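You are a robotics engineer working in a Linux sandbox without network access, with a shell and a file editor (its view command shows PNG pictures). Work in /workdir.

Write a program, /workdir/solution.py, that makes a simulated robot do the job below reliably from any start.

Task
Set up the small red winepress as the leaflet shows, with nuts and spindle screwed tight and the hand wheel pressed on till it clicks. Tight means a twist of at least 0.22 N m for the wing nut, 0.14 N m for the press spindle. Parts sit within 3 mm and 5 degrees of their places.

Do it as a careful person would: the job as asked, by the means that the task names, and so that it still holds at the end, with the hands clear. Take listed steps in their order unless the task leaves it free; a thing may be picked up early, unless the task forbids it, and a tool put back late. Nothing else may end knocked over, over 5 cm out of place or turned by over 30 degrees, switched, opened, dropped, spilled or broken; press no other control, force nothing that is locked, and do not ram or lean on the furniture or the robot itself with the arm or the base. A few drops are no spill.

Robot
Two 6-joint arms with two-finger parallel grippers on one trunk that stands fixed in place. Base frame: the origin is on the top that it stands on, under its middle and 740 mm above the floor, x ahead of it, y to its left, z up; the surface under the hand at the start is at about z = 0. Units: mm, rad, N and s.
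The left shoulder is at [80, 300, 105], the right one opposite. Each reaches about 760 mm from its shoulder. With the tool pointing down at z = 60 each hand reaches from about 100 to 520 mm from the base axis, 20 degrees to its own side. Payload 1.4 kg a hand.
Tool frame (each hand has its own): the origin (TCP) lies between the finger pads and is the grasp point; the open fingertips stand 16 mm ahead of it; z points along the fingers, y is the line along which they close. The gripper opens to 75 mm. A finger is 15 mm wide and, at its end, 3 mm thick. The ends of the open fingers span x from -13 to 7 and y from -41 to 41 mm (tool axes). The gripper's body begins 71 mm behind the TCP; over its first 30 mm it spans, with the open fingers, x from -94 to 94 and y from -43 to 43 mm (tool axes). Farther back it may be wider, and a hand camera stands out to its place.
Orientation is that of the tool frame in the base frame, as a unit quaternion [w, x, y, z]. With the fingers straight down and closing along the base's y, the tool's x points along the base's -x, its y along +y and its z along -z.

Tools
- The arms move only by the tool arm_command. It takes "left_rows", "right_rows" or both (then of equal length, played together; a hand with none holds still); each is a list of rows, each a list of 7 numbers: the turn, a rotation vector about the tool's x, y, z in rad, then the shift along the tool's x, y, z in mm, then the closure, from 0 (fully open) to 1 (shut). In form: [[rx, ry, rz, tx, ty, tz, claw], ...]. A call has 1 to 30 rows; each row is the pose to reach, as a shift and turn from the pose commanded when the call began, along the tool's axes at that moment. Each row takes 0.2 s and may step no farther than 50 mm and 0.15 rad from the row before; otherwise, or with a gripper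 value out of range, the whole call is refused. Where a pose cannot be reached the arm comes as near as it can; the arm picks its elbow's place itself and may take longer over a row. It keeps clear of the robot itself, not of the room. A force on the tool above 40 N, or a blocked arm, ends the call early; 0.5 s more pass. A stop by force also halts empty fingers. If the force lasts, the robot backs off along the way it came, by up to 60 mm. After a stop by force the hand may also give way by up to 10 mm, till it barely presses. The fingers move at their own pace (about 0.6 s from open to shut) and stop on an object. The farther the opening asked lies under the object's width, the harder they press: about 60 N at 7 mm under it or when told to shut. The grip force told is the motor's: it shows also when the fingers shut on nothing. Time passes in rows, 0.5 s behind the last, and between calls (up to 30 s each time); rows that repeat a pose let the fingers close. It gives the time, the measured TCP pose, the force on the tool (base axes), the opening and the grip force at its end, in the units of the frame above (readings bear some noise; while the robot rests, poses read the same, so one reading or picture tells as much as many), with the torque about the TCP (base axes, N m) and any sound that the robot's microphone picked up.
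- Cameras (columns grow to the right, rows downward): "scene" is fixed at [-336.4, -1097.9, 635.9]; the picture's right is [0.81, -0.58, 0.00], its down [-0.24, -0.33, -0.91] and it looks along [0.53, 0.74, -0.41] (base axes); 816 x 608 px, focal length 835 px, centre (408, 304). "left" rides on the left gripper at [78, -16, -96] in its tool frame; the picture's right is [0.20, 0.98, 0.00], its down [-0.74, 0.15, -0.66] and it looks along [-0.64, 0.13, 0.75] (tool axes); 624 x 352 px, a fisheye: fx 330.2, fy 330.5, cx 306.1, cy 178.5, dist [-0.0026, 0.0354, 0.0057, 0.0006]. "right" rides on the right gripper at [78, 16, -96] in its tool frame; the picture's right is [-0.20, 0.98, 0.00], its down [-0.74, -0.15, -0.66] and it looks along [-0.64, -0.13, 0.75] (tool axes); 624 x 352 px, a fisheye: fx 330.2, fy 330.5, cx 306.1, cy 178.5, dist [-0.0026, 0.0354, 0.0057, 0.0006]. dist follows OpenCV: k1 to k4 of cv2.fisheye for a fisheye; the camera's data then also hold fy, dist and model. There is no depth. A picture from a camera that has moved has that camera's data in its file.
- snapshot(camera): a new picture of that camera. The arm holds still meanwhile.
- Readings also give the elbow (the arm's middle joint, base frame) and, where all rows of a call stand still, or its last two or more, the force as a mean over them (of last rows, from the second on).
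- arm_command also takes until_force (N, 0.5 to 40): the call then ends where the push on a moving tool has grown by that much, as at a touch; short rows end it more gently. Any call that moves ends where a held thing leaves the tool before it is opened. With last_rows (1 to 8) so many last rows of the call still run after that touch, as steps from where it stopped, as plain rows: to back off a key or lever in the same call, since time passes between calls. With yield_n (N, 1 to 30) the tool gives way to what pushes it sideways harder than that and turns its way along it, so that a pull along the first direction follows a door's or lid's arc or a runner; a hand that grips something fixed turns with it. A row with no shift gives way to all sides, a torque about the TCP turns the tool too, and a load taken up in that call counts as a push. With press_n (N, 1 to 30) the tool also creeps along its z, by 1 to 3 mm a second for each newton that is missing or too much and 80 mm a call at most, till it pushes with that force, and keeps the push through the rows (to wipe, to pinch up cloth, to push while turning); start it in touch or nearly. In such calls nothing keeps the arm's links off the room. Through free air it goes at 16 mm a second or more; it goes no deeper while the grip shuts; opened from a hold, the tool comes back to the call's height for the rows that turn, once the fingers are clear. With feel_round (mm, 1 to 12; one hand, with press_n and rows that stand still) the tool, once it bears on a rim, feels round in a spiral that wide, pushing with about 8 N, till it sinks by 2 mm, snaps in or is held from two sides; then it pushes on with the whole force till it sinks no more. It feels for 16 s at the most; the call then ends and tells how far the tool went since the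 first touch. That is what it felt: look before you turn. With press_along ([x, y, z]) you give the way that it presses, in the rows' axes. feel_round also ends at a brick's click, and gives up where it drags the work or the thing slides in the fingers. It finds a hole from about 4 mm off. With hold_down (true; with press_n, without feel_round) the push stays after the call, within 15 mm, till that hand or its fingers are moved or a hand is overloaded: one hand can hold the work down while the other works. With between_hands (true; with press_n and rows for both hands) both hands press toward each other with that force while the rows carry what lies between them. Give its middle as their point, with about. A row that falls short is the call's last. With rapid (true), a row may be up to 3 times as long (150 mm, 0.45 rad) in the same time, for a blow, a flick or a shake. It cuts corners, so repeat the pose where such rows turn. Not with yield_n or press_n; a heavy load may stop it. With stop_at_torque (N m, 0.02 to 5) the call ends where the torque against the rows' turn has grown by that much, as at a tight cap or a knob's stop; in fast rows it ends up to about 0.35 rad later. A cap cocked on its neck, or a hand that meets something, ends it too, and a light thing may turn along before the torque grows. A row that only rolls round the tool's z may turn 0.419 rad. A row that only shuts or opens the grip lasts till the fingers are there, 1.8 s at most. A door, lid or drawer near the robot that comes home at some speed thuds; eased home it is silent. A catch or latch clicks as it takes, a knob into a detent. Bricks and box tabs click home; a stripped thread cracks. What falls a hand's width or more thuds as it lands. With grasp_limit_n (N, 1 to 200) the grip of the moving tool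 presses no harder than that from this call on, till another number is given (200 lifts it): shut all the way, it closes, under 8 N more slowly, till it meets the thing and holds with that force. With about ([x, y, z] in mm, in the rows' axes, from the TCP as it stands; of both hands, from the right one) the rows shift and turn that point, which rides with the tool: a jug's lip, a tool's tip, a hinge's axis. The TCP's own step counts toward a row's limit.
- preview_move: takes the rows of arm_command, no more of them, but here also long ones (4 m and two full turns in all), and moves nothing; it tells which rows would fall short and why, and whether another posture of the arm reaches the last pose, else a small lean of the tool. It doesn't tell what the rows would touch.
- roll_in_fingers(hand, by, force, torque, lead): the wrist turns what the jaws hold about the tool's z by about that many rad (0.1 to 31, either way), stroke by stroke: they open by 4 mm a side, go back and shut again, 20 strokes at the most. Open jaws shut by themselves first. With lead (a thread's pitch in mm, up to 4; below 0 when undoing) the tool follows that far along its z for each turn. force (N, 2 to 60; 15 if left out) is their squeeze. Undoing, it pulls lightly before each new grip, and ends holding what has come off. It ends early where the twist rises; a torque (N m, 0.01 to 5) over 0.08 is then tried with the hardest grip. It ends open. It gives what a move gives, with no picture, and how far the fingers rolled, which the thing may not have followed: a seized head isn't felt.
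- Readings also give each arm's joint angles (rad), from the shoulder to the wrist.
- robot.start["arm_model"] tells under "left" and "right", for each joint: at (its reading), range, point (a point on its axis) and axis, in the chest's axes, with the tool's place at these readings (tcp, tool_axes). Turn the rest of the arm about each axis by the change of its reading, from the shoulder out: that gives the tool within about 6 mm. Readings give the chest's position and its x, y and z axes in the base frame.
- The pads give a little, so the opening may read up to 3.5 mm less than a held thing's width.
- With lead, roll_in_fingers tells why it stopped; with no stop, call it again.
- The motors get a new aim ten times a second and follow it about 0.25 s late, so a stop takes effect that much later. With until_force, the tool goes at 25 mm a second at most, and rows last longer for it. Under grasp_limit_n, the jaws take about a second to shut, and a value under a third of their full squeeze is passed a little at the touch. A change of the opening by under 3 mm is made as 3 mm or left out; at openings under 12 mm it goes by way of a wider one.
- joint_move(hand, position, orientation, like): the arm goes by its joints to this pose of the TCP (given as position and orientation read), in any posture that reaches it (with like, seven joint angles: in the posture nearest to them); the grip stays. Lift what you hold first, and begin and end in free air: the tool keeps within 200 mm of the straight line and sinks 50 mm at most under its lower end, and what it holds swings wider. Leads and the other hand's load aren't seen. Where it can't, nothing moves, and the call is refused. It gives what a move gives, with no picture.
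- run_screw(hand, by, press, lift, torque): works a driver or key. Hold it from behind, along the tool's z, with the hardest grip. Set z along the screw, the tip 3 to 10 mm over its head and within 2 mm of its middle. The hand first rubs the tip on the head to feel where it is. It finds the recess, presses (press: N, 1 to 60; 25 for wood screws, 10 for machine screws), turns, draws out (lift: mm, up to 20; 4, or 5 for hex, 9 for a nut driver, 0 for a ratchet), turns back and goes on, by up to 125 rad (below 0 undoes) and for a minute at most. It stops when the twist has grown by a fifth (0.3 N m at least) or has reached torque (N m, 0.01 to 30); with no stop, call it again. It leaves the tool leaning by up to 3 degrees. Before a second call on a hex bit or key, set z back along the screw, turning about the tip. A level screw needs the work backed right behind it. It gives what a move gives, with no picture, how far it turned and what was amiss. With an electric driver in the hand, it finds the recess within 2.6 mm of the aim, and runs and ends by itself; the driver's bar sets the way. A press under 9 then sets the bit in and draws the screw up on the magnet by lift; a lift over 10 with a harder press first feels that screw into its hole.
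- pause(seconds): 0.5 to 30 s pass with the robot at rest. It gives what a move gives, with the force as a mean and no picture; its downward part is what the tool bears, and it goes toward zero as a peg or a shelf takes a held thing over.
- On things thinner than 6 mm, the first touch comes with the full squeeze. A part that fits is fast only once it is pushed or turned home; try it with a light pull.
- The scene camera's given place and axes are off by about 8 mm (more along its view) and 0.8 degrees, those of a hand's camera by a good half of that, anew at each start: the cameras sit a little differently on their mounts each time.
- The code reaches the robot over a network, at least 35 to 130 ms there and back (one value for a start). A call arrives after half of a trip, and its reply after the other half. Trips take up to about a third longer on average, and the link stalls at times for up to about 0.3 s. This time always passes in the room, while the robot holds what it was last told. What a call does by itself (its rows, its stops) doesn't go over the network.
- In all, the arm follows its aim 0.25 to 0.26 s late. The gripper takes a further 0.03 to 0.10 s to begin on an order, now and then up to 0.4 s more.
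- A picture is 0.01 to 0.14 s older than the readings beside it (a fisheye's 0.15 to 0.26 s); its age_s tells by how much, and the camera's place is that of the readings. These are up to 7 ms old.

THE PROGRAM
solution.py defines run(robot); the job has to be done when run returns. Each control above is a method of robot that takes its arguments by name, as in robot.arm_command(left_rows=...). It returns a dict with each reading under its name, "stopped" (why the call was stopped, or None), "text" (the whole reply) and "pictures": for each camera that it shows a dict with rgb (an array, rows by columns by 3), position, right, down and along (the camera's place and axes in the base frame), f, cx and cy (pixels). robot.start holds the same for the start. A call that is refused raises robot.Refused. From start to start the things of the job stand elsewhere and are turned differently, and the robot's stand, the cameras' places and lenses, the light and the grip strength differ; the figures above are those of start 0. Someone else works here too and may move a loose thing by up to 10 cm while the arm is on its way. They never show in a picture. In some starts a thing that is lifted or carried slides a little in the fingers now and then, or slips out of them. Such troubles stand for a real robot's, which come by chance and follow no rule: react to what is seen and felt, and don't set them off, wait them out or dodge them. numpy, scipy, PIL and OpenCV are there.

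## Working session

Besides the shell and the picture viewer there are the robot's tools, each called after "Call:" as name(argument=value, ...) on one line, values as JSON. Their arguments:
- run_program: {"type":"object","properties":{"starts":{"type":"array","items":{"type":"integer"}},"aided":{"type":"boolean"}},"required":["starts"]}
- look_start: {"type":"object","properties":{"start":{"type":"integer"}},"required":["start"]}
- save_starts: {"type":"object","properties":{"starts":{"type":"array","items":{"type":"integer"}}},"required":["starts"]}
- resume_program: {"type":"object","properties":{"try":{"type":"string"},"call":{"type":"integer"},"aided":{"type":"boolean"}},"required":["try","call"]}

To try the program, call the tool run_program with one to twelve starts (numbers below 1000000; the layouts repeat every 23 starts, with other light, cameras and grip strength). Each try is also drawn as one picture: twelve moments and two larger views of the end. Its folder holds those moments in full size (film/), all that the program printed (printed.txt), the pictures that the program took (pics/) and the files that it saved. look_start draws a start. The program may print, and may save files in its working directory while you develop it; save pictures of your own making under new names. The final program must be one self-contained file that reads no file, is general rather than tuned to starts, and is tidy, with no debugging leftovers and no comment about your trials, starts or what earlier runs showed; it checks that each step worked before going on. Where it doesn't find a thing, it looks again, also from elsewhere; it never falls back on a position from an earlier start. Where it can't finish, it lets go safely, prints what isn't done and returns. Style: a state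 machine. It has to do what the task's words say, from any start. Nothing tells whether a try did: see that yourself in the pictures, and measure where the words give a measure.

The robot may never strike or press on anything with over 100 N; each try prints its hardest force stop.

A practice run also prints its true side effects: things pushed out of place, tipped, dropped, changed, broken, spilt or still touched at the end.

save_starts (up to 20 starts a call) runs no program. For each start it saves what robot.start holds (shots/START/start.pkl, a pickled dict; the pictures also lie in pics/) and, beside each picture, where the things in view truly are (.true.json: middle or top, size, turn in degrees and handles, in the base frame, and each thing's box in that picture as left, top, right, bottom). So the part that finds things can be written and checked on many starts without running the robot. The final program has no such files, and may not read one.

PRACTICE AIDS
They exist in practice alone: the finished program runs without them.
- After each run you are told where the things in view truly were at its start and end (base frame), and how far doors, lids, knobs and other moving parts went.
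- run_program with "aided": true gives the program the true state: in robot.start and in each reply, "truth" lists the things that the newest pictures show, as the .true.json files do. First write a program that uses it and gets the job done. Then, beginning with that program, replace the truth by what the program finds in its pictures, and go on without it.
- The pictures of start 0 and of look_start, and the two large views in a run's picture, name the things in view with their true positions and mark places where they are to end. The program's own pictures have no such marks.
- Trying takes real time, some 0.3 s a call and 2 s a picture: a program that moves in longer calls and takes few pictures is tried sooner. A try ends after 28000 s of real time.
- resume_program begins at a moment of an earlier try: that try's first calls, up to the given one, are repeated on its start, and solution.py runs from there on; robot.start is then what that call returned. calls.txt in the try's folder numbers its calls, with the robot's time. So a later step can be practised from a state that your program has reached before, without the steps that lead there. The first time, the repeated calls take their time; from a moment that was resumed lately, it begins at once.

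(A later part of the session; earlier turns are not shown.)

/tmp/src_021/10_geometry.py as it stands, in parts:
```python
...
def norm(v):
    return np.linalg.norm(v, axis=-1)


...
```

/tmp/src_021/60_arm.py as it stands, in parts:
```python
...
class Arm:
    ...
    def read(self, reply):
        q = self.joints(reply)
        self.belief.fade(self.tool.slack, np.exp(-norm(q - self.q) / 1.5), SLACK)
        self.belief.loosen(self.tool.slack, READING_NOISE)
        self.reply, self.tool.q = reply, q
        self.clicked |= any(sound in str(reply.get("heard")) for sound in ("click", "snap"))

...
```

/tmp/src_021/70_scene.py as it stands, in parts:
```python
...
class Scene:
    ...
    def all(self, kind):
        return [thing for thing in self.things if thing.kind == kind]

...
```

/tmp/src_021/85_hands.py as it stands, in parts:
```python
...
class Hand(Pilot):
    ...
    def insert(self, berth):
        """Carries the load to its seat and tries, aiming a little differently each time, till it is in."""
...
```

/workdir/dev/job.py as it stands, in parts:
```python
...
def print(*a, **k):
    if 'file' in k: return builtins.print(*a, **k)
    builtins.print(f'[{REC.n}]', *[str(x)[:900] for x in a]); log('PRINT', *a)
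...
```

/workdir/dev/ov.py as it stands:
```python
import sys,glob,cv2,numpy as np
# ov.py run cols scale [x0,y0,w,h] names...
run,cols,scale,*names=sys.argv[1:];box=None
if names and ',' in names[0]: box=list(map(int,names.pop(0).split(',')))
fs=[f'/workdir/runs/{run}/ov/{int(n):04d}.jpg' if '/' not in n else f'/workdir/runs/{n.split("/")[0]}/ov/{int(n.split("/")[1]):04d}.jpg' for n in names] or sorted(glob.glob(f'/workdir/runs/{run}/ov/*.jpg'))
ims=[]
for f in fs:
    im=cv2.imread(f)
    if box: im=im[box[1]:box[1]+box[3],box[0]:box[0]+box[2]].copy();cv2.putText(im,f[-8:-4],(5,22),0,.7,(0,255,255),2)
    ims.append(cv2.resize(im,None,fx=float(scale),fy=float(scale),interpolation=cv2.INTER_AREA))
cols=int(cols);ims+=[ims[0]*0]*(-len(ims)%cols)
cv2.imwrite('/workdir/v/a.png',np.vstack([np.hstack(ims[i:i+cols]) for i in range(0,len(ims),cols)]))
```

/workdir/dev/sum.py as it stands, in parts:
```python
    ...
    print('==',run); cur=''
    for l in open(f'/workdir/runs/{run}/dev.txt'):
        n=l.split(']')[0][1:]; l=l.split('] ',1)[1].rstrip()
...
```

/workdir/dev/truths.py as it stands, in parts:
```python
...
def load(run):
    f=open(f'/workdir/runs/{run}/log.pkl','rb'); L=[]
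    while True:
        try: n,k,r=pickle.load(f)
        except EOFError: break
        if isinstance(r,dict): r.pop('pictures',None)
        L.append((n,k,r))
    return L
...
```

```bash
cd /workdir && awk -F'[][]' '$2>=193 && $2<=320' runs/021_start5/dev.txt | grep -v "reply\|lined\|guided" | cut -c1-170 | head -40; echo; awk -F'[][]' '$2>=148 && $2<=355' runs/021_start16/dev.txt | grep "examine\|locate\|FETCH\|took" | cut -c1-170 | head -40
```

```text
[193]  examine stave sup 0.90 moved (0.8 -1.9 -1.0 | -0.7 -0.0 -1.0) tool (-0.8 0.1 0.9 | -0.1 -0.1 -0.2)
[193]   sits (-0.0 0.0 0.0 | -0.0 0.0 -0.0) ([400.0, -161.0, 101.0], 0.0, 0)
[193] ADVANCE stave t 532 real 1497 cpu 123
[193] CHOOSE stave t 532 real 1497 cpu 123
[193]  plan stave right cost 2.0 w 12 pitch 40 spot False seat (-33.5 33.5 0.0 | 0.0 0.0 135.0)
[193] FETCH stave t 532 real 1505 cpu 127
[196]  examine stave sup 0.39 moved (0.0 -0.0 -0.0 | 0.0 -0.0 0.0) tool (0.4 -0.8 0.6 | 0.1 0.1 -0.1)
[197] SEARCH stave t 560 real 1525 cpu 128
[206]  locate rack False [239.42 242.6   12.84] z axis [-0. -0.  1.] None
[263]  locate rack True [297.07 156.72  12.85] z axis [0. 0. 1.] None
[263] CHOOSE stave t 705 real 1623 cpu 132
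[263]  plan stave right cost 1.7 w 12 pitch 35 spot False seat (-33.5 33.5 0.0 | 0.0 0.0 135.0)
[263] FETCH stave t 705 real 1629 cpu 135
[266]  examine stave sup 0.49 moved (4.1 1.4 -0.0 | -0.1 -1.5 -2.1) tool (-1.3 0.1 -1.5 | -0.1 -0.2 0.1)
[268]  examine stave sup 0.28 moved (0.0 0.1 -0.0 | 0.0 -0.0 0.0) tool (0.6 -0.2 0.1 | 0.0 0.1 0.0)
[269] SEARCH stave t 728 real 1645 cpu 137
[277]  locate rack True [296.12 155.75  12.85] z axis [0. 0. 1.] None
[277] CHOOSE stave t 750 real 1660 cpu 138
[277]  plan stave right cost 1.9 w 12 pitch 30 spot False seat (-33.5 33.5 0.0 | 0.0 0.0 135.0)
[277] FETCH stave t 750 real 1663 cpu 141
[281]  examine stave sup 0.94 moved (0.4 0.2 0.0 | -0.1 0.2 -0.7) tool (-0.2 0.0 -1.4 | 0.0 -0.0 -0.0)
[283]  examine stave sup 0.81 moved (0.0 -0.2 0.0 | -0.1 -0.0 0.2) tool (0.8 -0.1 -0.4 | 0.1 0.2 -0.0)
[288]  examine stave sup 0.97 moved (0.2 -0.7 0.5 | -0.6 -0.1 -0.4) tool (-0.0 1.5 -1.1 | -0.0 -0.0 -0.2)
[288]   took True right open 11.1 w 12 pitch 30 grip 49.7
[288] INSERT stave t 777 real 1683 cpu 142
[290]  examine stave sup 0.95 moved (-0.1 0.4 0.0 | 0.2 0.1 0.4) tool (-0.0 -1.2 0.8 | 0.1 -0.1 0.3)
[292]  examine stave sup 0.94 moved (0.0 0.0 -0.0 | 0.0 -0.0 0.0) tool (-0.4 -0.3 -0.0 | 0.0 -0.1 -0.0)
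[298]   try_seat True [0. 0.]
[300]   let go
[300] CHECK stave t 817 real 1728 cpu 145
[302]  examine stave sup 0.87 moved (0.8 1.0 -2.0 | -0.6 -0.1 -1.1) tool (0.0 0.5 -0.1 | 0.0 0.0 0.0)
[302]   sits (-0.0 0.0 0.0 | -0.0 -0.0 0.0) ([386.0, -194.0, 101.0], -45.0, 0)
[302] ADVANCE stave t 820 real 1732 cpu 145
[302] CHOOSE stave t 820 real 1732 cpu 145
[302]  plan stave right cost 1.8 w 12 pitch 30 spot False seat (0.0 47.4 0.0 | 0.0 0.0 90.0)
[302] FETCH stave t 820 real 1734 cpu 148
[305]  examine stave sup 0.32 moved (0.1 0.2 -0.0 | 0.1 -0.0 -0.1) tool (0.7 -1.0 -0.3 | 0.0 0.2 0.1)
[306] SEARCH stave t 835 real 1747 cpu 149
[314]  locate stave False [259.35 146.03  50.74] z axis [ 0.01 -0.03  1.  ] ([225.0, 176.0, 51.0], -37.0, 0)
[314] CHOOSE stave t 856 real 1763 cpu 150

[148]  examine stave sup 0.97 moved (0.3 0.2 -0.6 | -0.4 -0.1 -0.1) tool (-0.8 -0.5 -0.8 | 0.1 -0.2 0.0)
[148] FETCH stave t 380 real 1285 cpu 116
[152]  examine stave sup 0.44 moved (-0.0 -0.0 -0.0 | 0.0 -0.0 0.0) tool (-0.5 1.4 -3.3 | -0.4 -0.2 -0.1)
[155]  locate rack False [230.5  280.13  12.84] z axis [-0. -0.  1.] None
[211]  locate rack True [256.71 227.7   12.85] z axis [0. 0. 1.] None
[211] FETCH stave t 532 real 1431 cpu 127
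[214]  examine stave sup 0.97 moved (-0.4 -0.2 -0.0 | 0.2 -0.1 0.1) tool (-1.5 0.2 -0.4 | -0.3 0.2 0.3)
[216]  examine stave sup 0.93 moved (-0.1 -0.1 -0.0 | 0.1 0.1 0.0) tool (1.4 0.3 -0.1 | -0.0 0.2 -0.0)
[221]  examine stave sup 1.07 moved (-0.4 0.3 -1.0 | 0.3 0.3 -0.2) tool (0.6 1.0 -0.6 | -0.1 -0.0 -0.1)
[221]   took True right open 11.2 w 12 pitch 40 grip 53.1
[223]  examine stave sup 0.97 moved (0.1 0.4 -0.1 | 0.3 -0.1 -0.1) tool (0.9 -0.3 -0.2 | 0.1 0.4 0.1)
[225]  examine stave sup 1.00 moved (0.1 -0.7 0.4 | -0.7 -0.0 0.2) tool (-0.5 0.4 0.5 | -0.1 -0.1 -0.1)
[233]  examine stave sup 0.96 moved (0.5 -0.2 -0.7 | -1.0 0.3 -1.0) tool (-0.6 0.5 0.5 | -0.1 -0.1 -0.0)
[233] FETCH stave t 611 real 1536 cpu 139
[236]  examine stave sup 0.94 moved (-0.3 0.1 0.0 | 0.1 -0.0 -0.2) tool (-0.7 0.3 -0.7 | -0.2 0.1 0.1)
[238]  examine stave sup 1.04 moved (-0.0 -0.1 -0.0 | 0.1 0.0 0.0) tool (0.1 0.1 0.7 | -0.0 0.1 0.1)
[245]  examine stave sup 0.94 moved (-0.4 -0.6 -0.5 | -0.6 0.3 -0.2) tool (1.1 1.7 -1.3 | -0.3 0.0 -0.1)
[245]   took True right open 11.2 w 12 pitch 35 grip 53.0
[247]  examine stave sup 0.94 moved (0.1 -0.0 0.1 | -0.3 0.0 0.0) tool (0.3 -1.1 -0.8 | 0.4 0.0 0.3)
[249]  examine stave sup 1.00 moved (0.0 0.0 0.1 | -0.2 0.0 -0.0) tool (0.5 -0.3 0.3 | 0.1 0.1 0.0)
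[257]  examine stave sup 0.97 moved (1.8 0.9 -1.7 | -0.7 0.2 -0.9) tool (-0.3 1.1 0.3 | -0.2 -0.0 -0.1)
[257] FETCH stave t 690 real 1624 cpu 149
[260]  examine stave sup 0.07 moved (0.0 0.0 0.0 | 0.0 -0.0 -0.0) tool (0.4 -1.1 0.9 | 0.2 0.1 -0.1)
[270]  locate rack True [256.37 227.22  12.85] z axis [0. 0. 1.] None
[270] FETCH stave t 734 real 1656 cpu 154
[274]  examine stave sup 0.09 moved (-0.0 -0.0 -0.0 | 0.0 -0.0 -0.0) tool (-0.4 -1.2 0.4 | 0.1 0.1 -0.0)
[282]  locate stave False [287.22 215.4   50.92] z axis [-0.  0.  1.] ([282.0, 252.0, 51.0], -71.0, 6)
[282] FETCH stave t 775 real 1686 cpu 158
[285]  examine stave sup 0.10 moved (-0.0 0.0 0.0 | -0.0 0.0 -0.0) tool (-1.4 1.0 0.1 | -0.3 -0.3 -0.0)
[294]  locate stave False [286.91 214.43  50.92] z axis [-0.  0.  1.] ([282.0, 252.0, 51.0], -71.0, 6)
[350]  locate stave False [286.91 214.43  50.92] z axis [-0.  0.  1.] ([282.0, 252.0, 51.0], -71.0, 6)
[350] FETCH stave t 920 real 1799 cpu 167
[353]  examine stave sup 0.82 moved (-9.5 12.8 0.1 | 5.9 7.3 1.8) tool (2.4 3.4 1.0 | -0.9 0.5 1.0)
[355]  examine stave sup 1.13 moved (4.2 -3.6 1.7 | -0.3 -0.1 0.3) tool (-1.5 -0.6 1.3 | -0.5 -0.2 -0.6)
```

```bash
cd /workdir && cat dev/truths.py | head -30; python3 dev/truths.py 021_start16 stave | head -40 | cut -c1-200; python3 dev/ov.py 021_start16 2 0.5 152 260 274 353
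```

```text
"""dev/truths.py RUN kind : true poses of a kind over time (changes only)"""
import pickle,sys,numpy as np
def load(run):
    f=open(f'/workdir/runs/{run}/log.pkl','rb'); L=[]
    while True:
        try: n,k,r=pickle.load(f)
        except EOFError: break
        if isinstance(r,dict): r.pop('pictures',None)
        L.append((n,k,r))
    return L
if __name__=='__main__':
    L=load(sys.argv[1])
    for kind in sys.argv[2:]:
        last=None
        for i,(n,k,r) in enumerate(L):
            if isinstance(r,dict):
                T=[(t['centre'],t['yaw'],t['tilt']) for t in r.get('truth',[]) if kind in t['name']]
                if T and T!=last: print(kind,i,T); last=T
stave 0 [([541.0, 201.0, 11.0], 173.0, 0), ([200.0, 285.0, 51.0], -65.0, 0), ([218.0, 246.0, 51.0], -65.0, 0), ([236.0, 207.0, 51.0], -65.0, 0), ([254.0, 168.0, 51.0], -65.0, 0), ([253.0, 309.0, 51.0]
stave 88 [([540.0, 201.0, 11.0], 173.0, 0), ([200.0, 285.0, 51.0], -65.0, 0), ([218.0, 246.0, 51.0], -65.0, 0), ([236.0, 207.0, 51.0], -65.0, 0), ([254.0, 168.0, 51.0], -65.0, 0), ([253.0, 309.0, 51.0
stave 89 [([541.0, 200.0, 30.0], 173.0, 0), ([200.0, 285.0, 51.0], -65.0, 0), ([218.0, 246.0, 51.0], -65.0, 0), ([236.0, 207.0, 51.0], -65.0, 0), ([254.0, 168.0, 51.0], -65.0, 0), ([253.0, 309.0, 51.0
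stave 91 [([300.0, -110.0, 85.0], 135.0, 0), ([200.0, 285.0, 51.0], -65.0, 0), ([218.0, 246.0, 51.0], -65.0, 0), ([236.0, 207.0, 51.0], -65.0, 0), ([254.0, 168.0, 51.0], -65.0, 0), ([253.0, 309.0, 51.
stave 93 [([303.0, -110.0, 77.0], 135.0, 0), ([200.0, 285.0, 51.0], -65.0, 0), ([218.0, 246.0, 51.0], -65.0, 0), ([236.0, 207.0, 51.0], -65.0, 0), ([254.0, 168.0, 51.0], -65.0, 0), ([253.0, 309.0, 51.
stave 95 [([304.0, -110.0, 74.0], 135.0, 0), ([200.0, 285.0, 51.0], -65.0, 0), ([218.0, 246.0, 51.0], -65.0, 0), ([236.0, 207.0, 51.0], -65.0, 0), ([254.0, 168.0, 51.0], -65.0, 0), ([253.0, 309.0, 51.
stave 96 [([303.0, -109.0, 72.0], 135.0, 0), ([200.0, 285.0, 51.0], -65.0, 0), ([218.0, 246.0, 51.0], -65.0, 0), ([236.0, 207.0, 51.0], -65.0, 0), ([254.0, 168.0, 51.0], -65.0, 0), ([253.0, 309.0, 51.
stave 97 [([303.0, -110.0, 74.0], 135.0, 0), ([200.0, 285.0, 51.0], -65.0, 0), ([218.0, 246.0, 51.0], -65.0, 0), ([236.0, 207.0, 51.0], -65.0, 0), ([254.0, 168.0, 51.0], -65.0, 0), ([253.0, 309.0, 51.
stave 98 [([303.0, -110.0, 67.0], 135.0, 0), ([200.0, 285.0, 51.0], -65.0, 0), ([218.0, 246.0, 51.0], -65.0, 0), ([236.0, 207.0, 51.0], -65.0, 0), ([254.0, 168.0, 51.0], -65.0, 0), ([253.0, 309.0, 51.
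stave 132 [([303.0, -110.0, 67.0], 135.0, 0), ([200.0, 285.0, 51.0], -65.0, 0), ([218.0, 246.0, 51.0], -65.0, 0), ([236.0, 207.0, 51.0], -65.0, 0), ([254.0, 168.0, 51.0], -65.0, 0), ([253.0, 309.0, 51
stave 133 [([303.0, -110.0, 67.0], 135.0, 0), ([200.0, 285.0, 51.0], -65.0, 0), ([218.0, 246.0, 51.0], -65.0, 0), ([236.0, 207.0, 51.0], -65.0, 0), ([254.0, 168.0, 51.0], -65.0, 0), ([252.0, 309.0, 51
stave 135 [([303.0, -110.0, 67.0], 135.0, 0), ([212.0, 277.0, 51.0], -71.0, 0), ([226.0, 236.0, 51.0], -71.0, 0), ([241.0, 196.0, 51.0], -71.0, 0), ([255.0, 155.0, 51.0], -71.0, 0), ([268.0, 292.0, 51
stave 137 [([303.0, -110.0, 67.0], 135.0, 0), ([212.0, 277.0, 51.0], -71.0, 0), ([226.0, 236.0, 51.0], -71.0, 0), ([241.0, 196.0, 51.0], -71.0, 0), ([255.0, 155.0, 51.0], -71.0, 0), ([268.0, 292.0, 51
stave 139 [([303.0, -110.0, 67.0], 135.0, 0), ([212.0, 277.0, 51.0], -71.0, 0), ([226.0, 236.0, 51.0], -71.0, 0), ([241.0, 196.0, 51.0], -71.0, 0), ([255.0, 155.0, 51.0], -71.0, 0), ([268.0, 292.0, 51
stave 140 [([303.0, -110.0, 67.0], 135.0, 0), ([212.0, 277.0, 51.0], -71.0, 0), ([226.0, 236.0, 51.0], -71.0, 0), ([241.0, 196.0, 51.0], -71.0, 0), ([255.0, 155.0, 51.0], -71.0, 0), ([268.0, 292.0, 51
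stave 141 [([303.0, -110.0, 67.0], 135.0, 0), ([212.0, 277.0, 51.0], -71.0, 0), ([226.0, 236.0, 51.0], -71.0, 0), ([241.0, 196.0, 51.0], -71.0, 0), ([255.0, 155.0, 51.0], -71.0, 0), ([268.0, 292.0, 51
stave 142 [([303.0, -110.0, 67.0], 135.0, 0), ([212.0, 277.0, 51.0], -71.0, 0), ([226.0, 236.0, 51.0], -71.0, 0), ([241.0, 196.0, 51.0], -71.0, 0), ([255.0, 155.0, 51.0], -71.0, 0), ([268.0, 292.0, 51
stave 143 [([303.0, -110.0, 67.0], 135.0, 0), ([212.0, 277.0, 51.0], -71.0, 0), ([226.0, 236.0, 51.0], -71.0, 0), ([241.0, 196.0, 51.0], -71.0, 0), ([255.0, 155.0, 51.0], -71.0, 0), ([268.0, 292.0, 51
stave 144 [([303.0, -110.0, 67.0], 135.0, 0), ([212.0, 277.0, 51.0], -71.0, 0), ([226.0, 236.0, 51.0], -71.0, 0), ([241.0, 196.0, 51.0], -71.0, 0), ([255.0, 155.0, 51.0], -71.0, 0), ([268.0, 292.0, 51
stave 146 [([303.0, -110.0, 67.0], 135.0, 0), ([212.0, 277.0, 51.0], -71.0, 0), ([226.0, 236.0, 51.0], -71.0, 0), ([241.0, 196.0, 51.0], -71.0, 0), ([255.0, 155.0, 51.0], -71.0, 0), ([268.0, 292.0, 51
stave 219 [([303.0, -110.0, 67.0], 135.0, 0), ([212.0, 277.0, 51.0], -71.0, 0), ([226.0, 236.0, 51.0], -71.0, 0), ([241.0, 196.0, 51.0], -71.0, 0), ([255.0, 155.0, 51.0], -71.0, 1), ([268.0, 292.0, 51
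stave 220 [([303.0, -110.0, 67.0], 135.0, 0), ([212.0, 277.0, 51.0], -71.0, 0), ([226.0, 236.0, 51.0], -71.0, 0), ([241.0, 196.0, 51.0], -71.0, 0), ([255.0, 156.0, 80.0], -71.0, 0), ([268.0, 292.0, 51
stave 222 [([303.0, -110.0, 67.0], 135.0, 0), ([212.0, 277.0, 51.0], -71.0, 0), ([226.0, 236.0, 51.0], -71.0, 0), ([241.0, 196.0, 51.0], -71.0, 0), ([350.0, -111.0, 134.0], 0.0, 1), ([268.0, 292.0, 51
stave 224 [([303.0, -110.0, 67.0], 135.0, 0), ([212.0, 277.0, 51.0], -71.0, 0), ([226.0, 236.0, 51.0], -71.0, 0), ([241.0, 196.0, 51.0], -71.0, 0), ([349.0, -109.0, 128.0], 0.0, 0), ([268.0, 292.0, 51
stave 226 [([303.0, -110.0, 67.0], 135.0, 0), ([212.0, 277.0, 51.0], -71.0, 0), ([226.0, 236.0, 51.0], -71.0, 0), ([241.0, 196.0, 51.0], -71.0, 0), ([349.0, -109.0, 125.0], 0.0, 1), ([268.0, 292.0, 51
stave 227 [([303.0, -110.0, 67.0], 135.0, 0), ([212.0, 277.0, 51.0], -71.0, 0), ([226.0, 236.0, 51.0], -71.0, 0), ([241.0, 196.0, 51.0], -71.0, 0), ([351.0, -108.0, 128.0], 0.0, 0), ([268.0, 292.0, 51
stave 228 [([303.0, -110.0, 67.0], 135.0, 0), ([212.0, 277.0, 51.0], -71.0, 0), ([226.0, 236.0, 51.0], -71.0, 0), ([241.0, 196.0, 51.0], -71.0, 0), ([350.0, -110.0, 114.0], 0.0, 1), ([268.0, 292.0, 51
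stave 229 [([303.0, -110.0, 67.0], 134.0, 0), ([212.0, 277.0, 51.0], -71.0, 0), ([226.0, 236.0, 51.0], -71.0, 0), ([241.0, 196.0, 51.0], -71.0, 0), ([350.0, -110.0, 102.0], 0.0, 1), ([268.0, 292.0, 51
stave 231 [([303.0, -110.0, 67.0], 134.0, 0), ([212.0, 277.0, 51.0], -71.0, 0), ([226.0, 236.0, 51.0], -71.0, 0), ([241.0, 196.0, 51.0], -71.0, 0), ([350.0, -111.0, 101.0], 0.0, 0), ([268.0, 292.0, 51
stave 244 [([303.0, -110.0, 67.0], 134.0, 0), ([212.0, 277.0, 51.0], -71.0, 0), ([226.0, 236.0, 51.0], -71.0, 0), ([241.0, 197.0, 79.0], -71.0, 0), ([350.0, -111.0, 101.0], 0.0, 0), ([268.0, 292.0, 51
stave 246 [([303.0, -110.0, 67.0], 134.0, 0), ([212.0, 277.0, 51.0], -71.0, 0), ([226.0, 236.0, 51.0], -71.0, 0), ([337.0, -146.0, 134.0], -45.0, 1), ([350.0, -111.0, 101.0], 0.0, 0), ([268.0, 292.0, 
stave 248 [([303.0, -110.0, 67.0], 134.0, 0), ([212.0, 277.0, 51.0], -71.0, 0), ([226.0, 236.0, 51.0], -71.0, 0), ([336.0, -142.0, 126.0], -45.0, 1), ([350.0, -111.0, 101.0], 0.0, 0), ([268.0, 292.0, 
stave 250 [([303.0, -110.0, 67.0], 134.0, 0), ([212.0, 277.0, 51.0], -71.0, 0), ([226.0, 236.0, 51.0], -71.0, 0), ([336.0, -142.0, 126.0], -45.0, 2), ([350.0, -111.0, 101.0], 0.0, 0), ([268.0, 292.0, 
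stave 251 [([303.0, -110.0, 67.0], 134.0, 0), ([212.0, 277.0, 51.0], -71.0, 0), ([226.0, 236.0, 51.0], -71.0, 0), ([336.0, -143.0, 127.0], -45.0, 2), ([350.0, -111.0, 101.0], 0.0, 0), ([268.0, 292.0, 
stave 252 [([303.0, -110.0, 67.0], 134.0, 0), ([212.0, 277.0, 51.0], -71.0, 0), ([226.0, 236.0, 51.0], -71.0, 0), ([337.0, -143.0, 113.0], -45.0, 2), ([350.0, -111.0, 101.0], 0.0, 0), ([268.0, 292.0, 
stave 253 [([303.0, -110.0, 67.0], 134.0, 0), ([212.0, 277.0, 51.0], -71.0, 0), ([226.0, 236.0, 51.0], -71.0, 0), ([337.0, -144.0, 103.0], -45.0, 2), ([350.0, -111.0, 101.0], 0.0, 0), ([268.0, 292.0, 
stave 255 [([303.0, -110.0, 67.0], 134.0, 0), ([212.0, 277.0, 51.0], -71.0, 0), ([226.0, 236.0, 51.0], -71.0, 0), ([336.0, -144.0, 101.0], -46.0, 0), ([350.0, -111.0, 101.0], 0.0, 0), ([268.0, 292.0, 
stave 282 [([212.0, 277.0, 51.0], -71.0, 0), ([226.0, 236.0, 51.0], -71.0, 0), ([336.0, -144.0, 101.0], -46.0, 0), ([350.0, -111.0, 101.0], 0.0, 0), ([268.0, 292.0, 51.0], -71.0, 6), ([282.0, 252.0, 5
stave 290 [([303.0, -110.0, 67.0], 134.0, 0), ([212.0, 277.0, 51.0], -71.0, 0), ([226.0, 236.0, 51.0], -71.0, 0), ([336.0, -144.0, 101.0], -46.0, 0), ([350.0, -111.0, 101.0], 0.0, 0), ([268.0, 292.0, 
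stave 294 [([212.0, 277.0, 51.0], -71.0, 0), ([226.0, 236.0, 51.0], -71.0, 0), ([336.0, -144.0, 101.0], -46.0, 0), ([350.0, -111.0, 101.0], 0.0, 0), ([268.0, 292.0, 51.0], -71.0, 6), ([282.0, 252.0, 5Traceback (most recent call last):
  File "/workdir/dev/truths.py", line 18, in <module>
    if T and T!=last: print(kind,i,T); last=T
                      ~~~~~^^^^^^^^^^
BrokenPipeError: [Errno 32] Broken pipe
```

View /workdir/v/a.png

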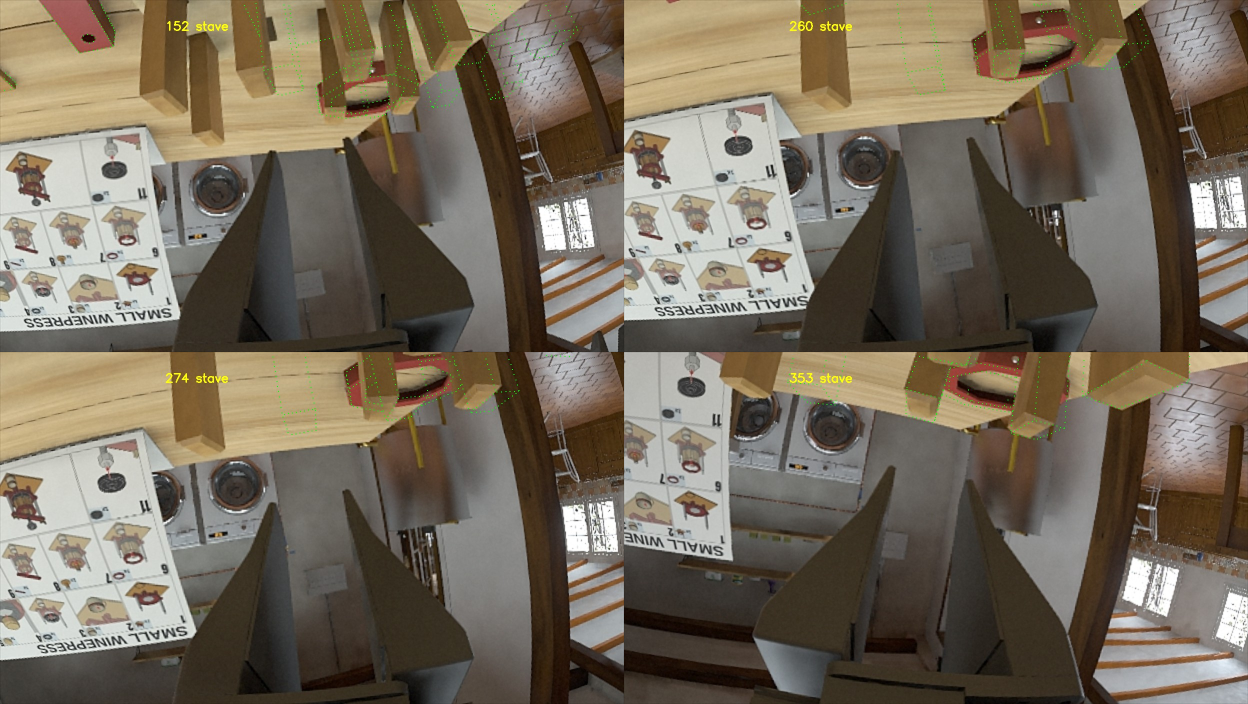

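```bash
cd /workdir && cat > dev/z11.py <<'EOF'
# when did rack staves move?
import sys; sys.path.insert(0,'/workdir/dev')
from truths import *
for run in sys.argv[1:]:
    L=load(run);last=None;li=0;dev=open(f'/workdir/runs/{run}/dev.txt').read().split('\n')
    for i,(n,k,r) in enumerate(L):
        if not isinstance(r,dict): continue
        T=[(*t['centre'][:2],t['yaw'],t['tilt']) for t in r.get('truth',[]) if 'oak stave' in t['name'] and 49<t['centre'][2]<53]
        if not T: continue
        T=np.array(T)
        if last is not None:
            d=np.linalg.norm(T[:,None,:2]-last[None,:,:2],axis=2).min(1)
            if (d>2.5).any() or (T[:,3].max()>last[:,3].max()+2):
                st=[l for l in dev if l and int(l[1:l.index(']')])<i and l.split()[1].isupper() and l.split()[1]!='PRINT'][-1]
                print(run,li,i,n,'moved',d.round().astype(int),'yaw',T[0,2],'tilt',T[:,3].astype(int),st[:22])
            T=np.r_[T,last[np.linalg.norm(last[:,None,:2]-T[None,:,:2],axis=2).min(1)>20]] if (d<=2.5).all() else T
        last=T;li=i
EOF
python3 dev/z11.py 021_start{2,4,5,8,10,12,15,16,17} 2>&1 | cut -c1-170
```

```text
021_start4 173 174 arm_command moved [  0   0   0   0   0 175] yaw -86.0 tilt [0 0 0 0 0 0] [171] SET_DOWN stave t
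021_start4 239 240 arm_command moved [1 1 3 1] yaw -86.0 tilt [0 0 2 0] [231] FETCH stave t 65
021_start4 377 382 arm_command moved [193] yaw -177.0 tilt [1] [379] SET_DOWN stave t
021_start5 179 180 arm_command moved [30 69 27 18 10 51] yaw -37.0 tilt [0 6 0 0 0 0] [179] INSERT stave t 4
021_start5 619 620 arm_command moved [4] yaw -37.0 tilt [4] [618] INSERT stave t 1
021_start10 172 173 arm_command moved [100   0   0   0   0   0] yaw 147.0 tilt [1 0 0 0 0 0] [170] SET_DOWN stave t
021_start10 297 303 arm_command moved [452] yaw -154.0 tilt [3] [299] SET_DOWN stave t
021_start16 134 135 arm_command moved [14 13 12 13 22 22 17] yaw -71.0 tilt [0 0 0 0 6 6 0] [134] INSERT stave t 3
021_start16 358 361 arm_command moved [14 14 14] yaw -71.0 tilt [0 6 0] [360] INSERT stave t 9
021_start16 451 452 arm_command moved [  0   0 273   0] yaw -71.0 tilt [0 6 5 0] [449] SET_DOWN stave t
```

```bash
cd /workdir; wc -l src/*.py; ls runs | tail -15; cat build.sh; cat dev/cfg.json
```

```text
   163 src/10_geometry.py
   246 src/20_shapes.py
   160 src/30_belief.py
   238 src/40_vision.py
   252 src/50_search.py
   200 src/60_arm.py
   217 src/70_scene.py
   142 src/75_paths.py
   151 src/78_parts.py
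   239 src/80_plans.py
   328 src/85_hands.py
   274 src/90_job.py
  2610 total
020_start5
020_start6
020_start8
021_start10
021_start11
021_start12
021_start14
021_start15
021_start16
021_start17
021_start2
021_start4
021_start5
021_start6
021_start8
#!/bin/bash
# ./build.sh            -> final program ; ./build.sh dev/x.py ... -> with dev tails
cd /workdir
out=${OUT:-solution.py}
: > $out
first=1
for f in src/*.py "$@"; do
  [ $first = 1 ] || printf '\n\n' >> $out
  first=0
  cat $f >> $out
done
python3 -m py_compile $out && wc -l $out
{"patience": 9, "resume": {}, "drops": {}}
```

```bash
cd /workdir; cat src/90_job.py
```

```text
# ---------------------------------------------------------------------------
# The job, as a state machine
# ---------------------------------------------------------------------------

PATIENCE = 12
MOST_STROKES = 70
FASTENED = ("nut", "spindle", "wheel")


class State(enum.Enum):
    SURVEY = "survey"
    CHOOSE = "choose"
    SEARCH = "search"
    DRAG = "drag"
    FETCH = "fetch"
    SET_DOWN = "set_down"
    INSERT = "insert"
    CHECK = "check"
    GRIP_THREAD = "grip_thread"
    RUN_DOWN = "run_down"
    TIGHTEN = "tighten"
    CLICK = "click"
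    ADVANCE = "advance"
    REVIEW = "review"
    RECOVER = "recover"
    FINISH = "finish"
    DONE = "done"


class Job:
    """Each state is a method that does its work, checks it and returns the next state."""

    def __init__(self, robot):
        self.scene = Scene(robot)
        self.hands = [Hand(self.scene, arm) for arm in self.scene.arms]
        self.planner = Planner(self.scene, self.hands)
        self.todo = {kind: list(part.seats) for kind, part in PARTS.items()}
        self.kind = self.seat = self.thing = self.hand = self.plan = self.berth = self.screwing = None
        self.setbacks = 0

    def run(self):
        state = State.SURVEY
        while state is not State.DONE:
            state = self.step(state)
        left = [kind for kind, seats in self.todo.items() if seats]
        print("Not done: " + ", ".join(left) + "." if left else "The winepress is set up.")

    def step(self, state):
        self.scene.searching = state is State.SEARCH
        try:
            return getattr(self, state.value)()
        except Trouble as trouble:
            print(f"{state.name}: {trouble}")
            return self.setback(State.RECOVER)

    def use(self, hand):
        """Makes a hand the working one, with the other out of its way."""
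        self.hand = next(other for other in self.hands if other is not hand)
        self.hand.park()
        self.hand = hand

    def setback(self, state):
        """Goes on to a state, unless the present step has had too many setbacks."""
        self.setbacks += 1
        return state if self.setbacks <= PATIENCE else State.FINISH if self.setbacks <= PATIENCE + 4 else State.DONE

    def miss(self):
        """The thing isn't where it was taken to be; a stave may have been moved with its rack."""
        thing = self.thing
        self.hand.withdraw()
        thing.missed_at.append(thing.middle)
        if thing.parent is self.scene.one("rack") and len(thing.missed_at) == 1:
            thing = thing.parent
            thing.missed_at.append(thing.middle)
        thing.found = False
        return self.setback(State.SEARCH)

    def survey(self):
        self.scene.take_stock()
        return State.CHOOSE if self.scene.press.known else self.setback(State.SURVEY)

    def choose(self):
        self.kind = next((kind for kind, seats in self.todo.items() if seats), None)
        if self.kind is None:
            return State.REVIEW
        loose = [thing for thing in self.scene.all(self.kind) if not thing.seated]
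        found = [thing for thing in loose if thing.known]
        self.thing = (found or loose)[0]
        if not found:
            return self.setback(State.SEARCH)
        seats = self.todo[self.kind]
        misplaced = [thing for thing in found if thing.parent is self.scene.one(PARTS[self.kind].base)]
        if not misplaced:
            seats.insert(0, seats.pop(self.planner.hardest(self.thing, seats)))
        self.seat, self.plan = seats[0], self.planner.plan(misplaced or found, seats[0])
        return State.FETCH if self.plan else self.setback(State.DRAG)

    def search(self):
        """Looks round the place where the thing was last, and then over the whole table."""
        thing = self.thing.parent if self.thing.found else self.thing
        least = 0.4 if thing.parent else 0.15
        if thing.missed_at:
            place = thing.missed_at[-1] * [1, 1, 0]
            self.use(min(self.hands, key=lambda hand: norm(place - hand.arm.base)))
            top = TopView(self.hand.look_round(place), place[:2] + [[-200], [200]])
            self.scene.locate(thing, top, RESTS[thing.kind], least + 0.1)
        if not thing.found and not (thing.parent and len(thing.missed_at) < 3):
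            self.use(self.hands[0])
            top = TopView([picture for hand in self.hands for picture in hand.look_everywhere()], AREA)
            self.scene.locate(thing, top, RESTS[thing.kind], least)
        if thing.parent:
            thing.found = True
            return State.CHECK if thing.seated else State.CHOOSE
        thing.seated = False
        self.setbacks += 0 if thing.found else 2
        return State.CHOOSE

    def drag(self):
        drag = self.planner.drag(self.thing)
        if drag is None:
            print(f"The {self.kind} is out of reach.")
            return State.FINISH
        self.use(drag[0])
        self.hand.drag(self.thing, *drag[1:])
        return self.miss()

    def fetch(self):
        plan = self.plan
        self.thing, self.berth = plan.thing, None
        self.use(plan.hand)
        if not (self.hand.approach(plan.thing, plan.twin, plan.hold) and self.hand.take(plan.thing, plan.twin, plan.hold)):
            return self.miss()
        return State.INSERT if plan.spot is None else State.SET_DOWN

    def set_down(self):
        """Lays the load on the table. What doesn't stand there may roll, and is looked for anew."""
        spot = self.planner.spot_for_load(self.hand) if self.plan.spot is None else self.plan.spot
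        self.plan.spot = self.berth = None
        self.hand.set_down(spot)
        self.hand.withdraw()
        standing = spot[2, 2] > 0.9 and self.hand.inspect(self.thing, MOVED_ON_TABLE)
        return self.setback(State.CHOOSE) if standing else self.miss()

    def insert(self):
        self.berth = self.planner.berth_for_load(self.hand, self.seat)
        if self.berth is None:
            return State.SET_DOWN
        self.hand.insert(self.berth)
        self.hand.let_go(self.berth.base)
        self.thing.seated = True
        for stave in self.scene.all("stave") if self.kind == "hoop" else ():
            stave.loosen(PARTS["stave"].play, stave.pose)
        return State.CHECK

    def sits_well(self):
        part = PARTS[self.kind]
        aside, above, lean = self.berth.offset(self.thing)
        highest = part.deep + 1 if self.kind in FASTENED else 3
        return aside < part.near + 0.25 * self.setbacks and above < highest and lean < 5 * DEG

    def seated_pose(self):
        return self.berth.on_axis(self.thing) if self.kind in FASTENED else self.berth.pose(key(0))

    def check(self):
        """Looks whether the part that was let go sits as it should."""
        thing, part = self.thing, PARTS[self.kind]
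        self.hand.withdraw()
        if not self.hand.inspect(thing, 2 * LET_GO, self.seated_pose(), self.sits_well):
            return self.miss()
        if not self.sits_well():
            thing.seated = False
            aside, above, lean = self.berth.offset(thing)
            raise Trouble(f"the {self.kind} is {aside:.1f} mm beside its seat, {above:.1f} mm above it "
                          f"and leans by {lean / DEG:.0f} degrees")
        if part.stride:
            thing.put(self.seated_pose(), part.play, self.berth.base, self.seated_pose())
        self.screwing = None
        return State.GRIP_THREAD if self.kind in THREADS else State.CLICK if self.kind in FASTENED else State.ADVANCE

    def grip_thread(self):
        if self.screwing is None:
            self.screwing = Screwing(self.thing, *self.planner.window(self.thing))
            self.use(self.screwing.hand)
        if self.screwing.strokes > MOST_STROKES:
            self.screwing.let_go()
            return State.FINISH
        self.screwing.take_hold()
        return State.TIGHTEN if self.screwing.snug else State.RUN_DOWN

    def run_down(self):
        self.screwing.run_down()
        if self.screwing.snug:
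            return State.TIGHTEN
        self.hand.arm.relax()
        return State.GRIP_THREAD

    def tighten(self):
        if not self.screwing.tighten():
            self.hand.arm.relax()
            return State.GRIP_THREAD
        self.screwing.let_go()
        self.hand.inspect(self.thing, 3 * ON_THREAD)
        return State.ADVANCE

    def click(self):
        hand, thumb = self.planner.thumb(self.thing)
        self.use(hand)
        hand.press(self.thing, thumb)
        hand.inspect(self.thing, 2 * LET_GO, self.berth.pose(key(0)))
        if not any(arm.clicked for arm in self.scene.arms) or self.berth.offset(self.thing)[1] > 2.2 + self.setbacks:
            raise Trouble("the wheel hasn't clicked home")
        return State.ADVANCE

    def advance(self):
        self.todo[self.kind].pop(0)
        self.thing.missed_at = []
        self.setbacks, self.thing = 0, None
        for hand in self.hands:
            hand.tried, hand.arm.clicked = [], False
        return State.CHOOSE

    def review(self):
        """The beaker is the one part that nothing holds in place, so it gets a last look."""
        self.kind, self.thing = "beaker", self.scene.one("beaker")
        self.berth = Berth(self.scene.press, PARTS["beaker"].seats[0], np.eye(4))
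        self.use(min(self.hands, key=lambda hand: norm(self.thing.middle - hand.arm.base)))
        seen = self.hand.inspect(self.thing, 2 * LET_GO, self.berth.pose(key(0)), self.sits_well)
        if not seen or self.berth.offset(self.thing)[0] > 2.8:
            self.todo["beaker"] = [self.berth.seat]
            return State.CHECK
        return State.FINISH

    def recover(self):
        """Gets the working hand clear after a trouble, and goes back to the step that has to be redone."""
        if self.hand is None:
            return State.SURVEY
        hand, arm, thing = self.hand, self.hand.arm, self.thing
        if arm.held:
            part = PARTS[self.kind]
            aside, above, _ = self.berth.offset(thing) if self.berth else (np.inf, np.inf, 0)
            if hand.has_load() and aside < 5 and above < part.caught:
                thing.seated = True
            elif not hand.has_load():
                thing.seated = aside < 15 and above < part.entry[0, 2] + 10
            if thing.seated or not hand.has_load():
                hand.let_go(self.berth.base if thing.seated else None)
                if not thing.seated:
                    return self.miss()
        elif arm.claw == 1:
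            arm.grip(arm.opening + 15)
        if self.berth:
            self.berth.base.loosen(5 * PLAY)
        hand.withdraw()
        arm.fix_aim()
        if arm.held:
            return State.INSERT if self.setbacks % 2 and hand.hold.fits(arm.opening) else State.SET_DOWN
        return State.CHECK if thing and thing.seated else State.CHOOSE

    def finish(self):
        """Lays down what is still held and takes the hands clear."""
        for self.hand in self.hands if self.scene.bench else ():
            arm = self.hand.arm
            arm.fix_aim()
            if arm.held and self.hand.has_load():
                self.hand.set_down(self.planner.spot_for_load(self.hand))
            elif arm.claw == 1:
                arm.held = None
                arm.grip(arm.opening + 15)
            self.hand.park()
        return State.DONE


def run(robot):
    Job(robot).run()
```

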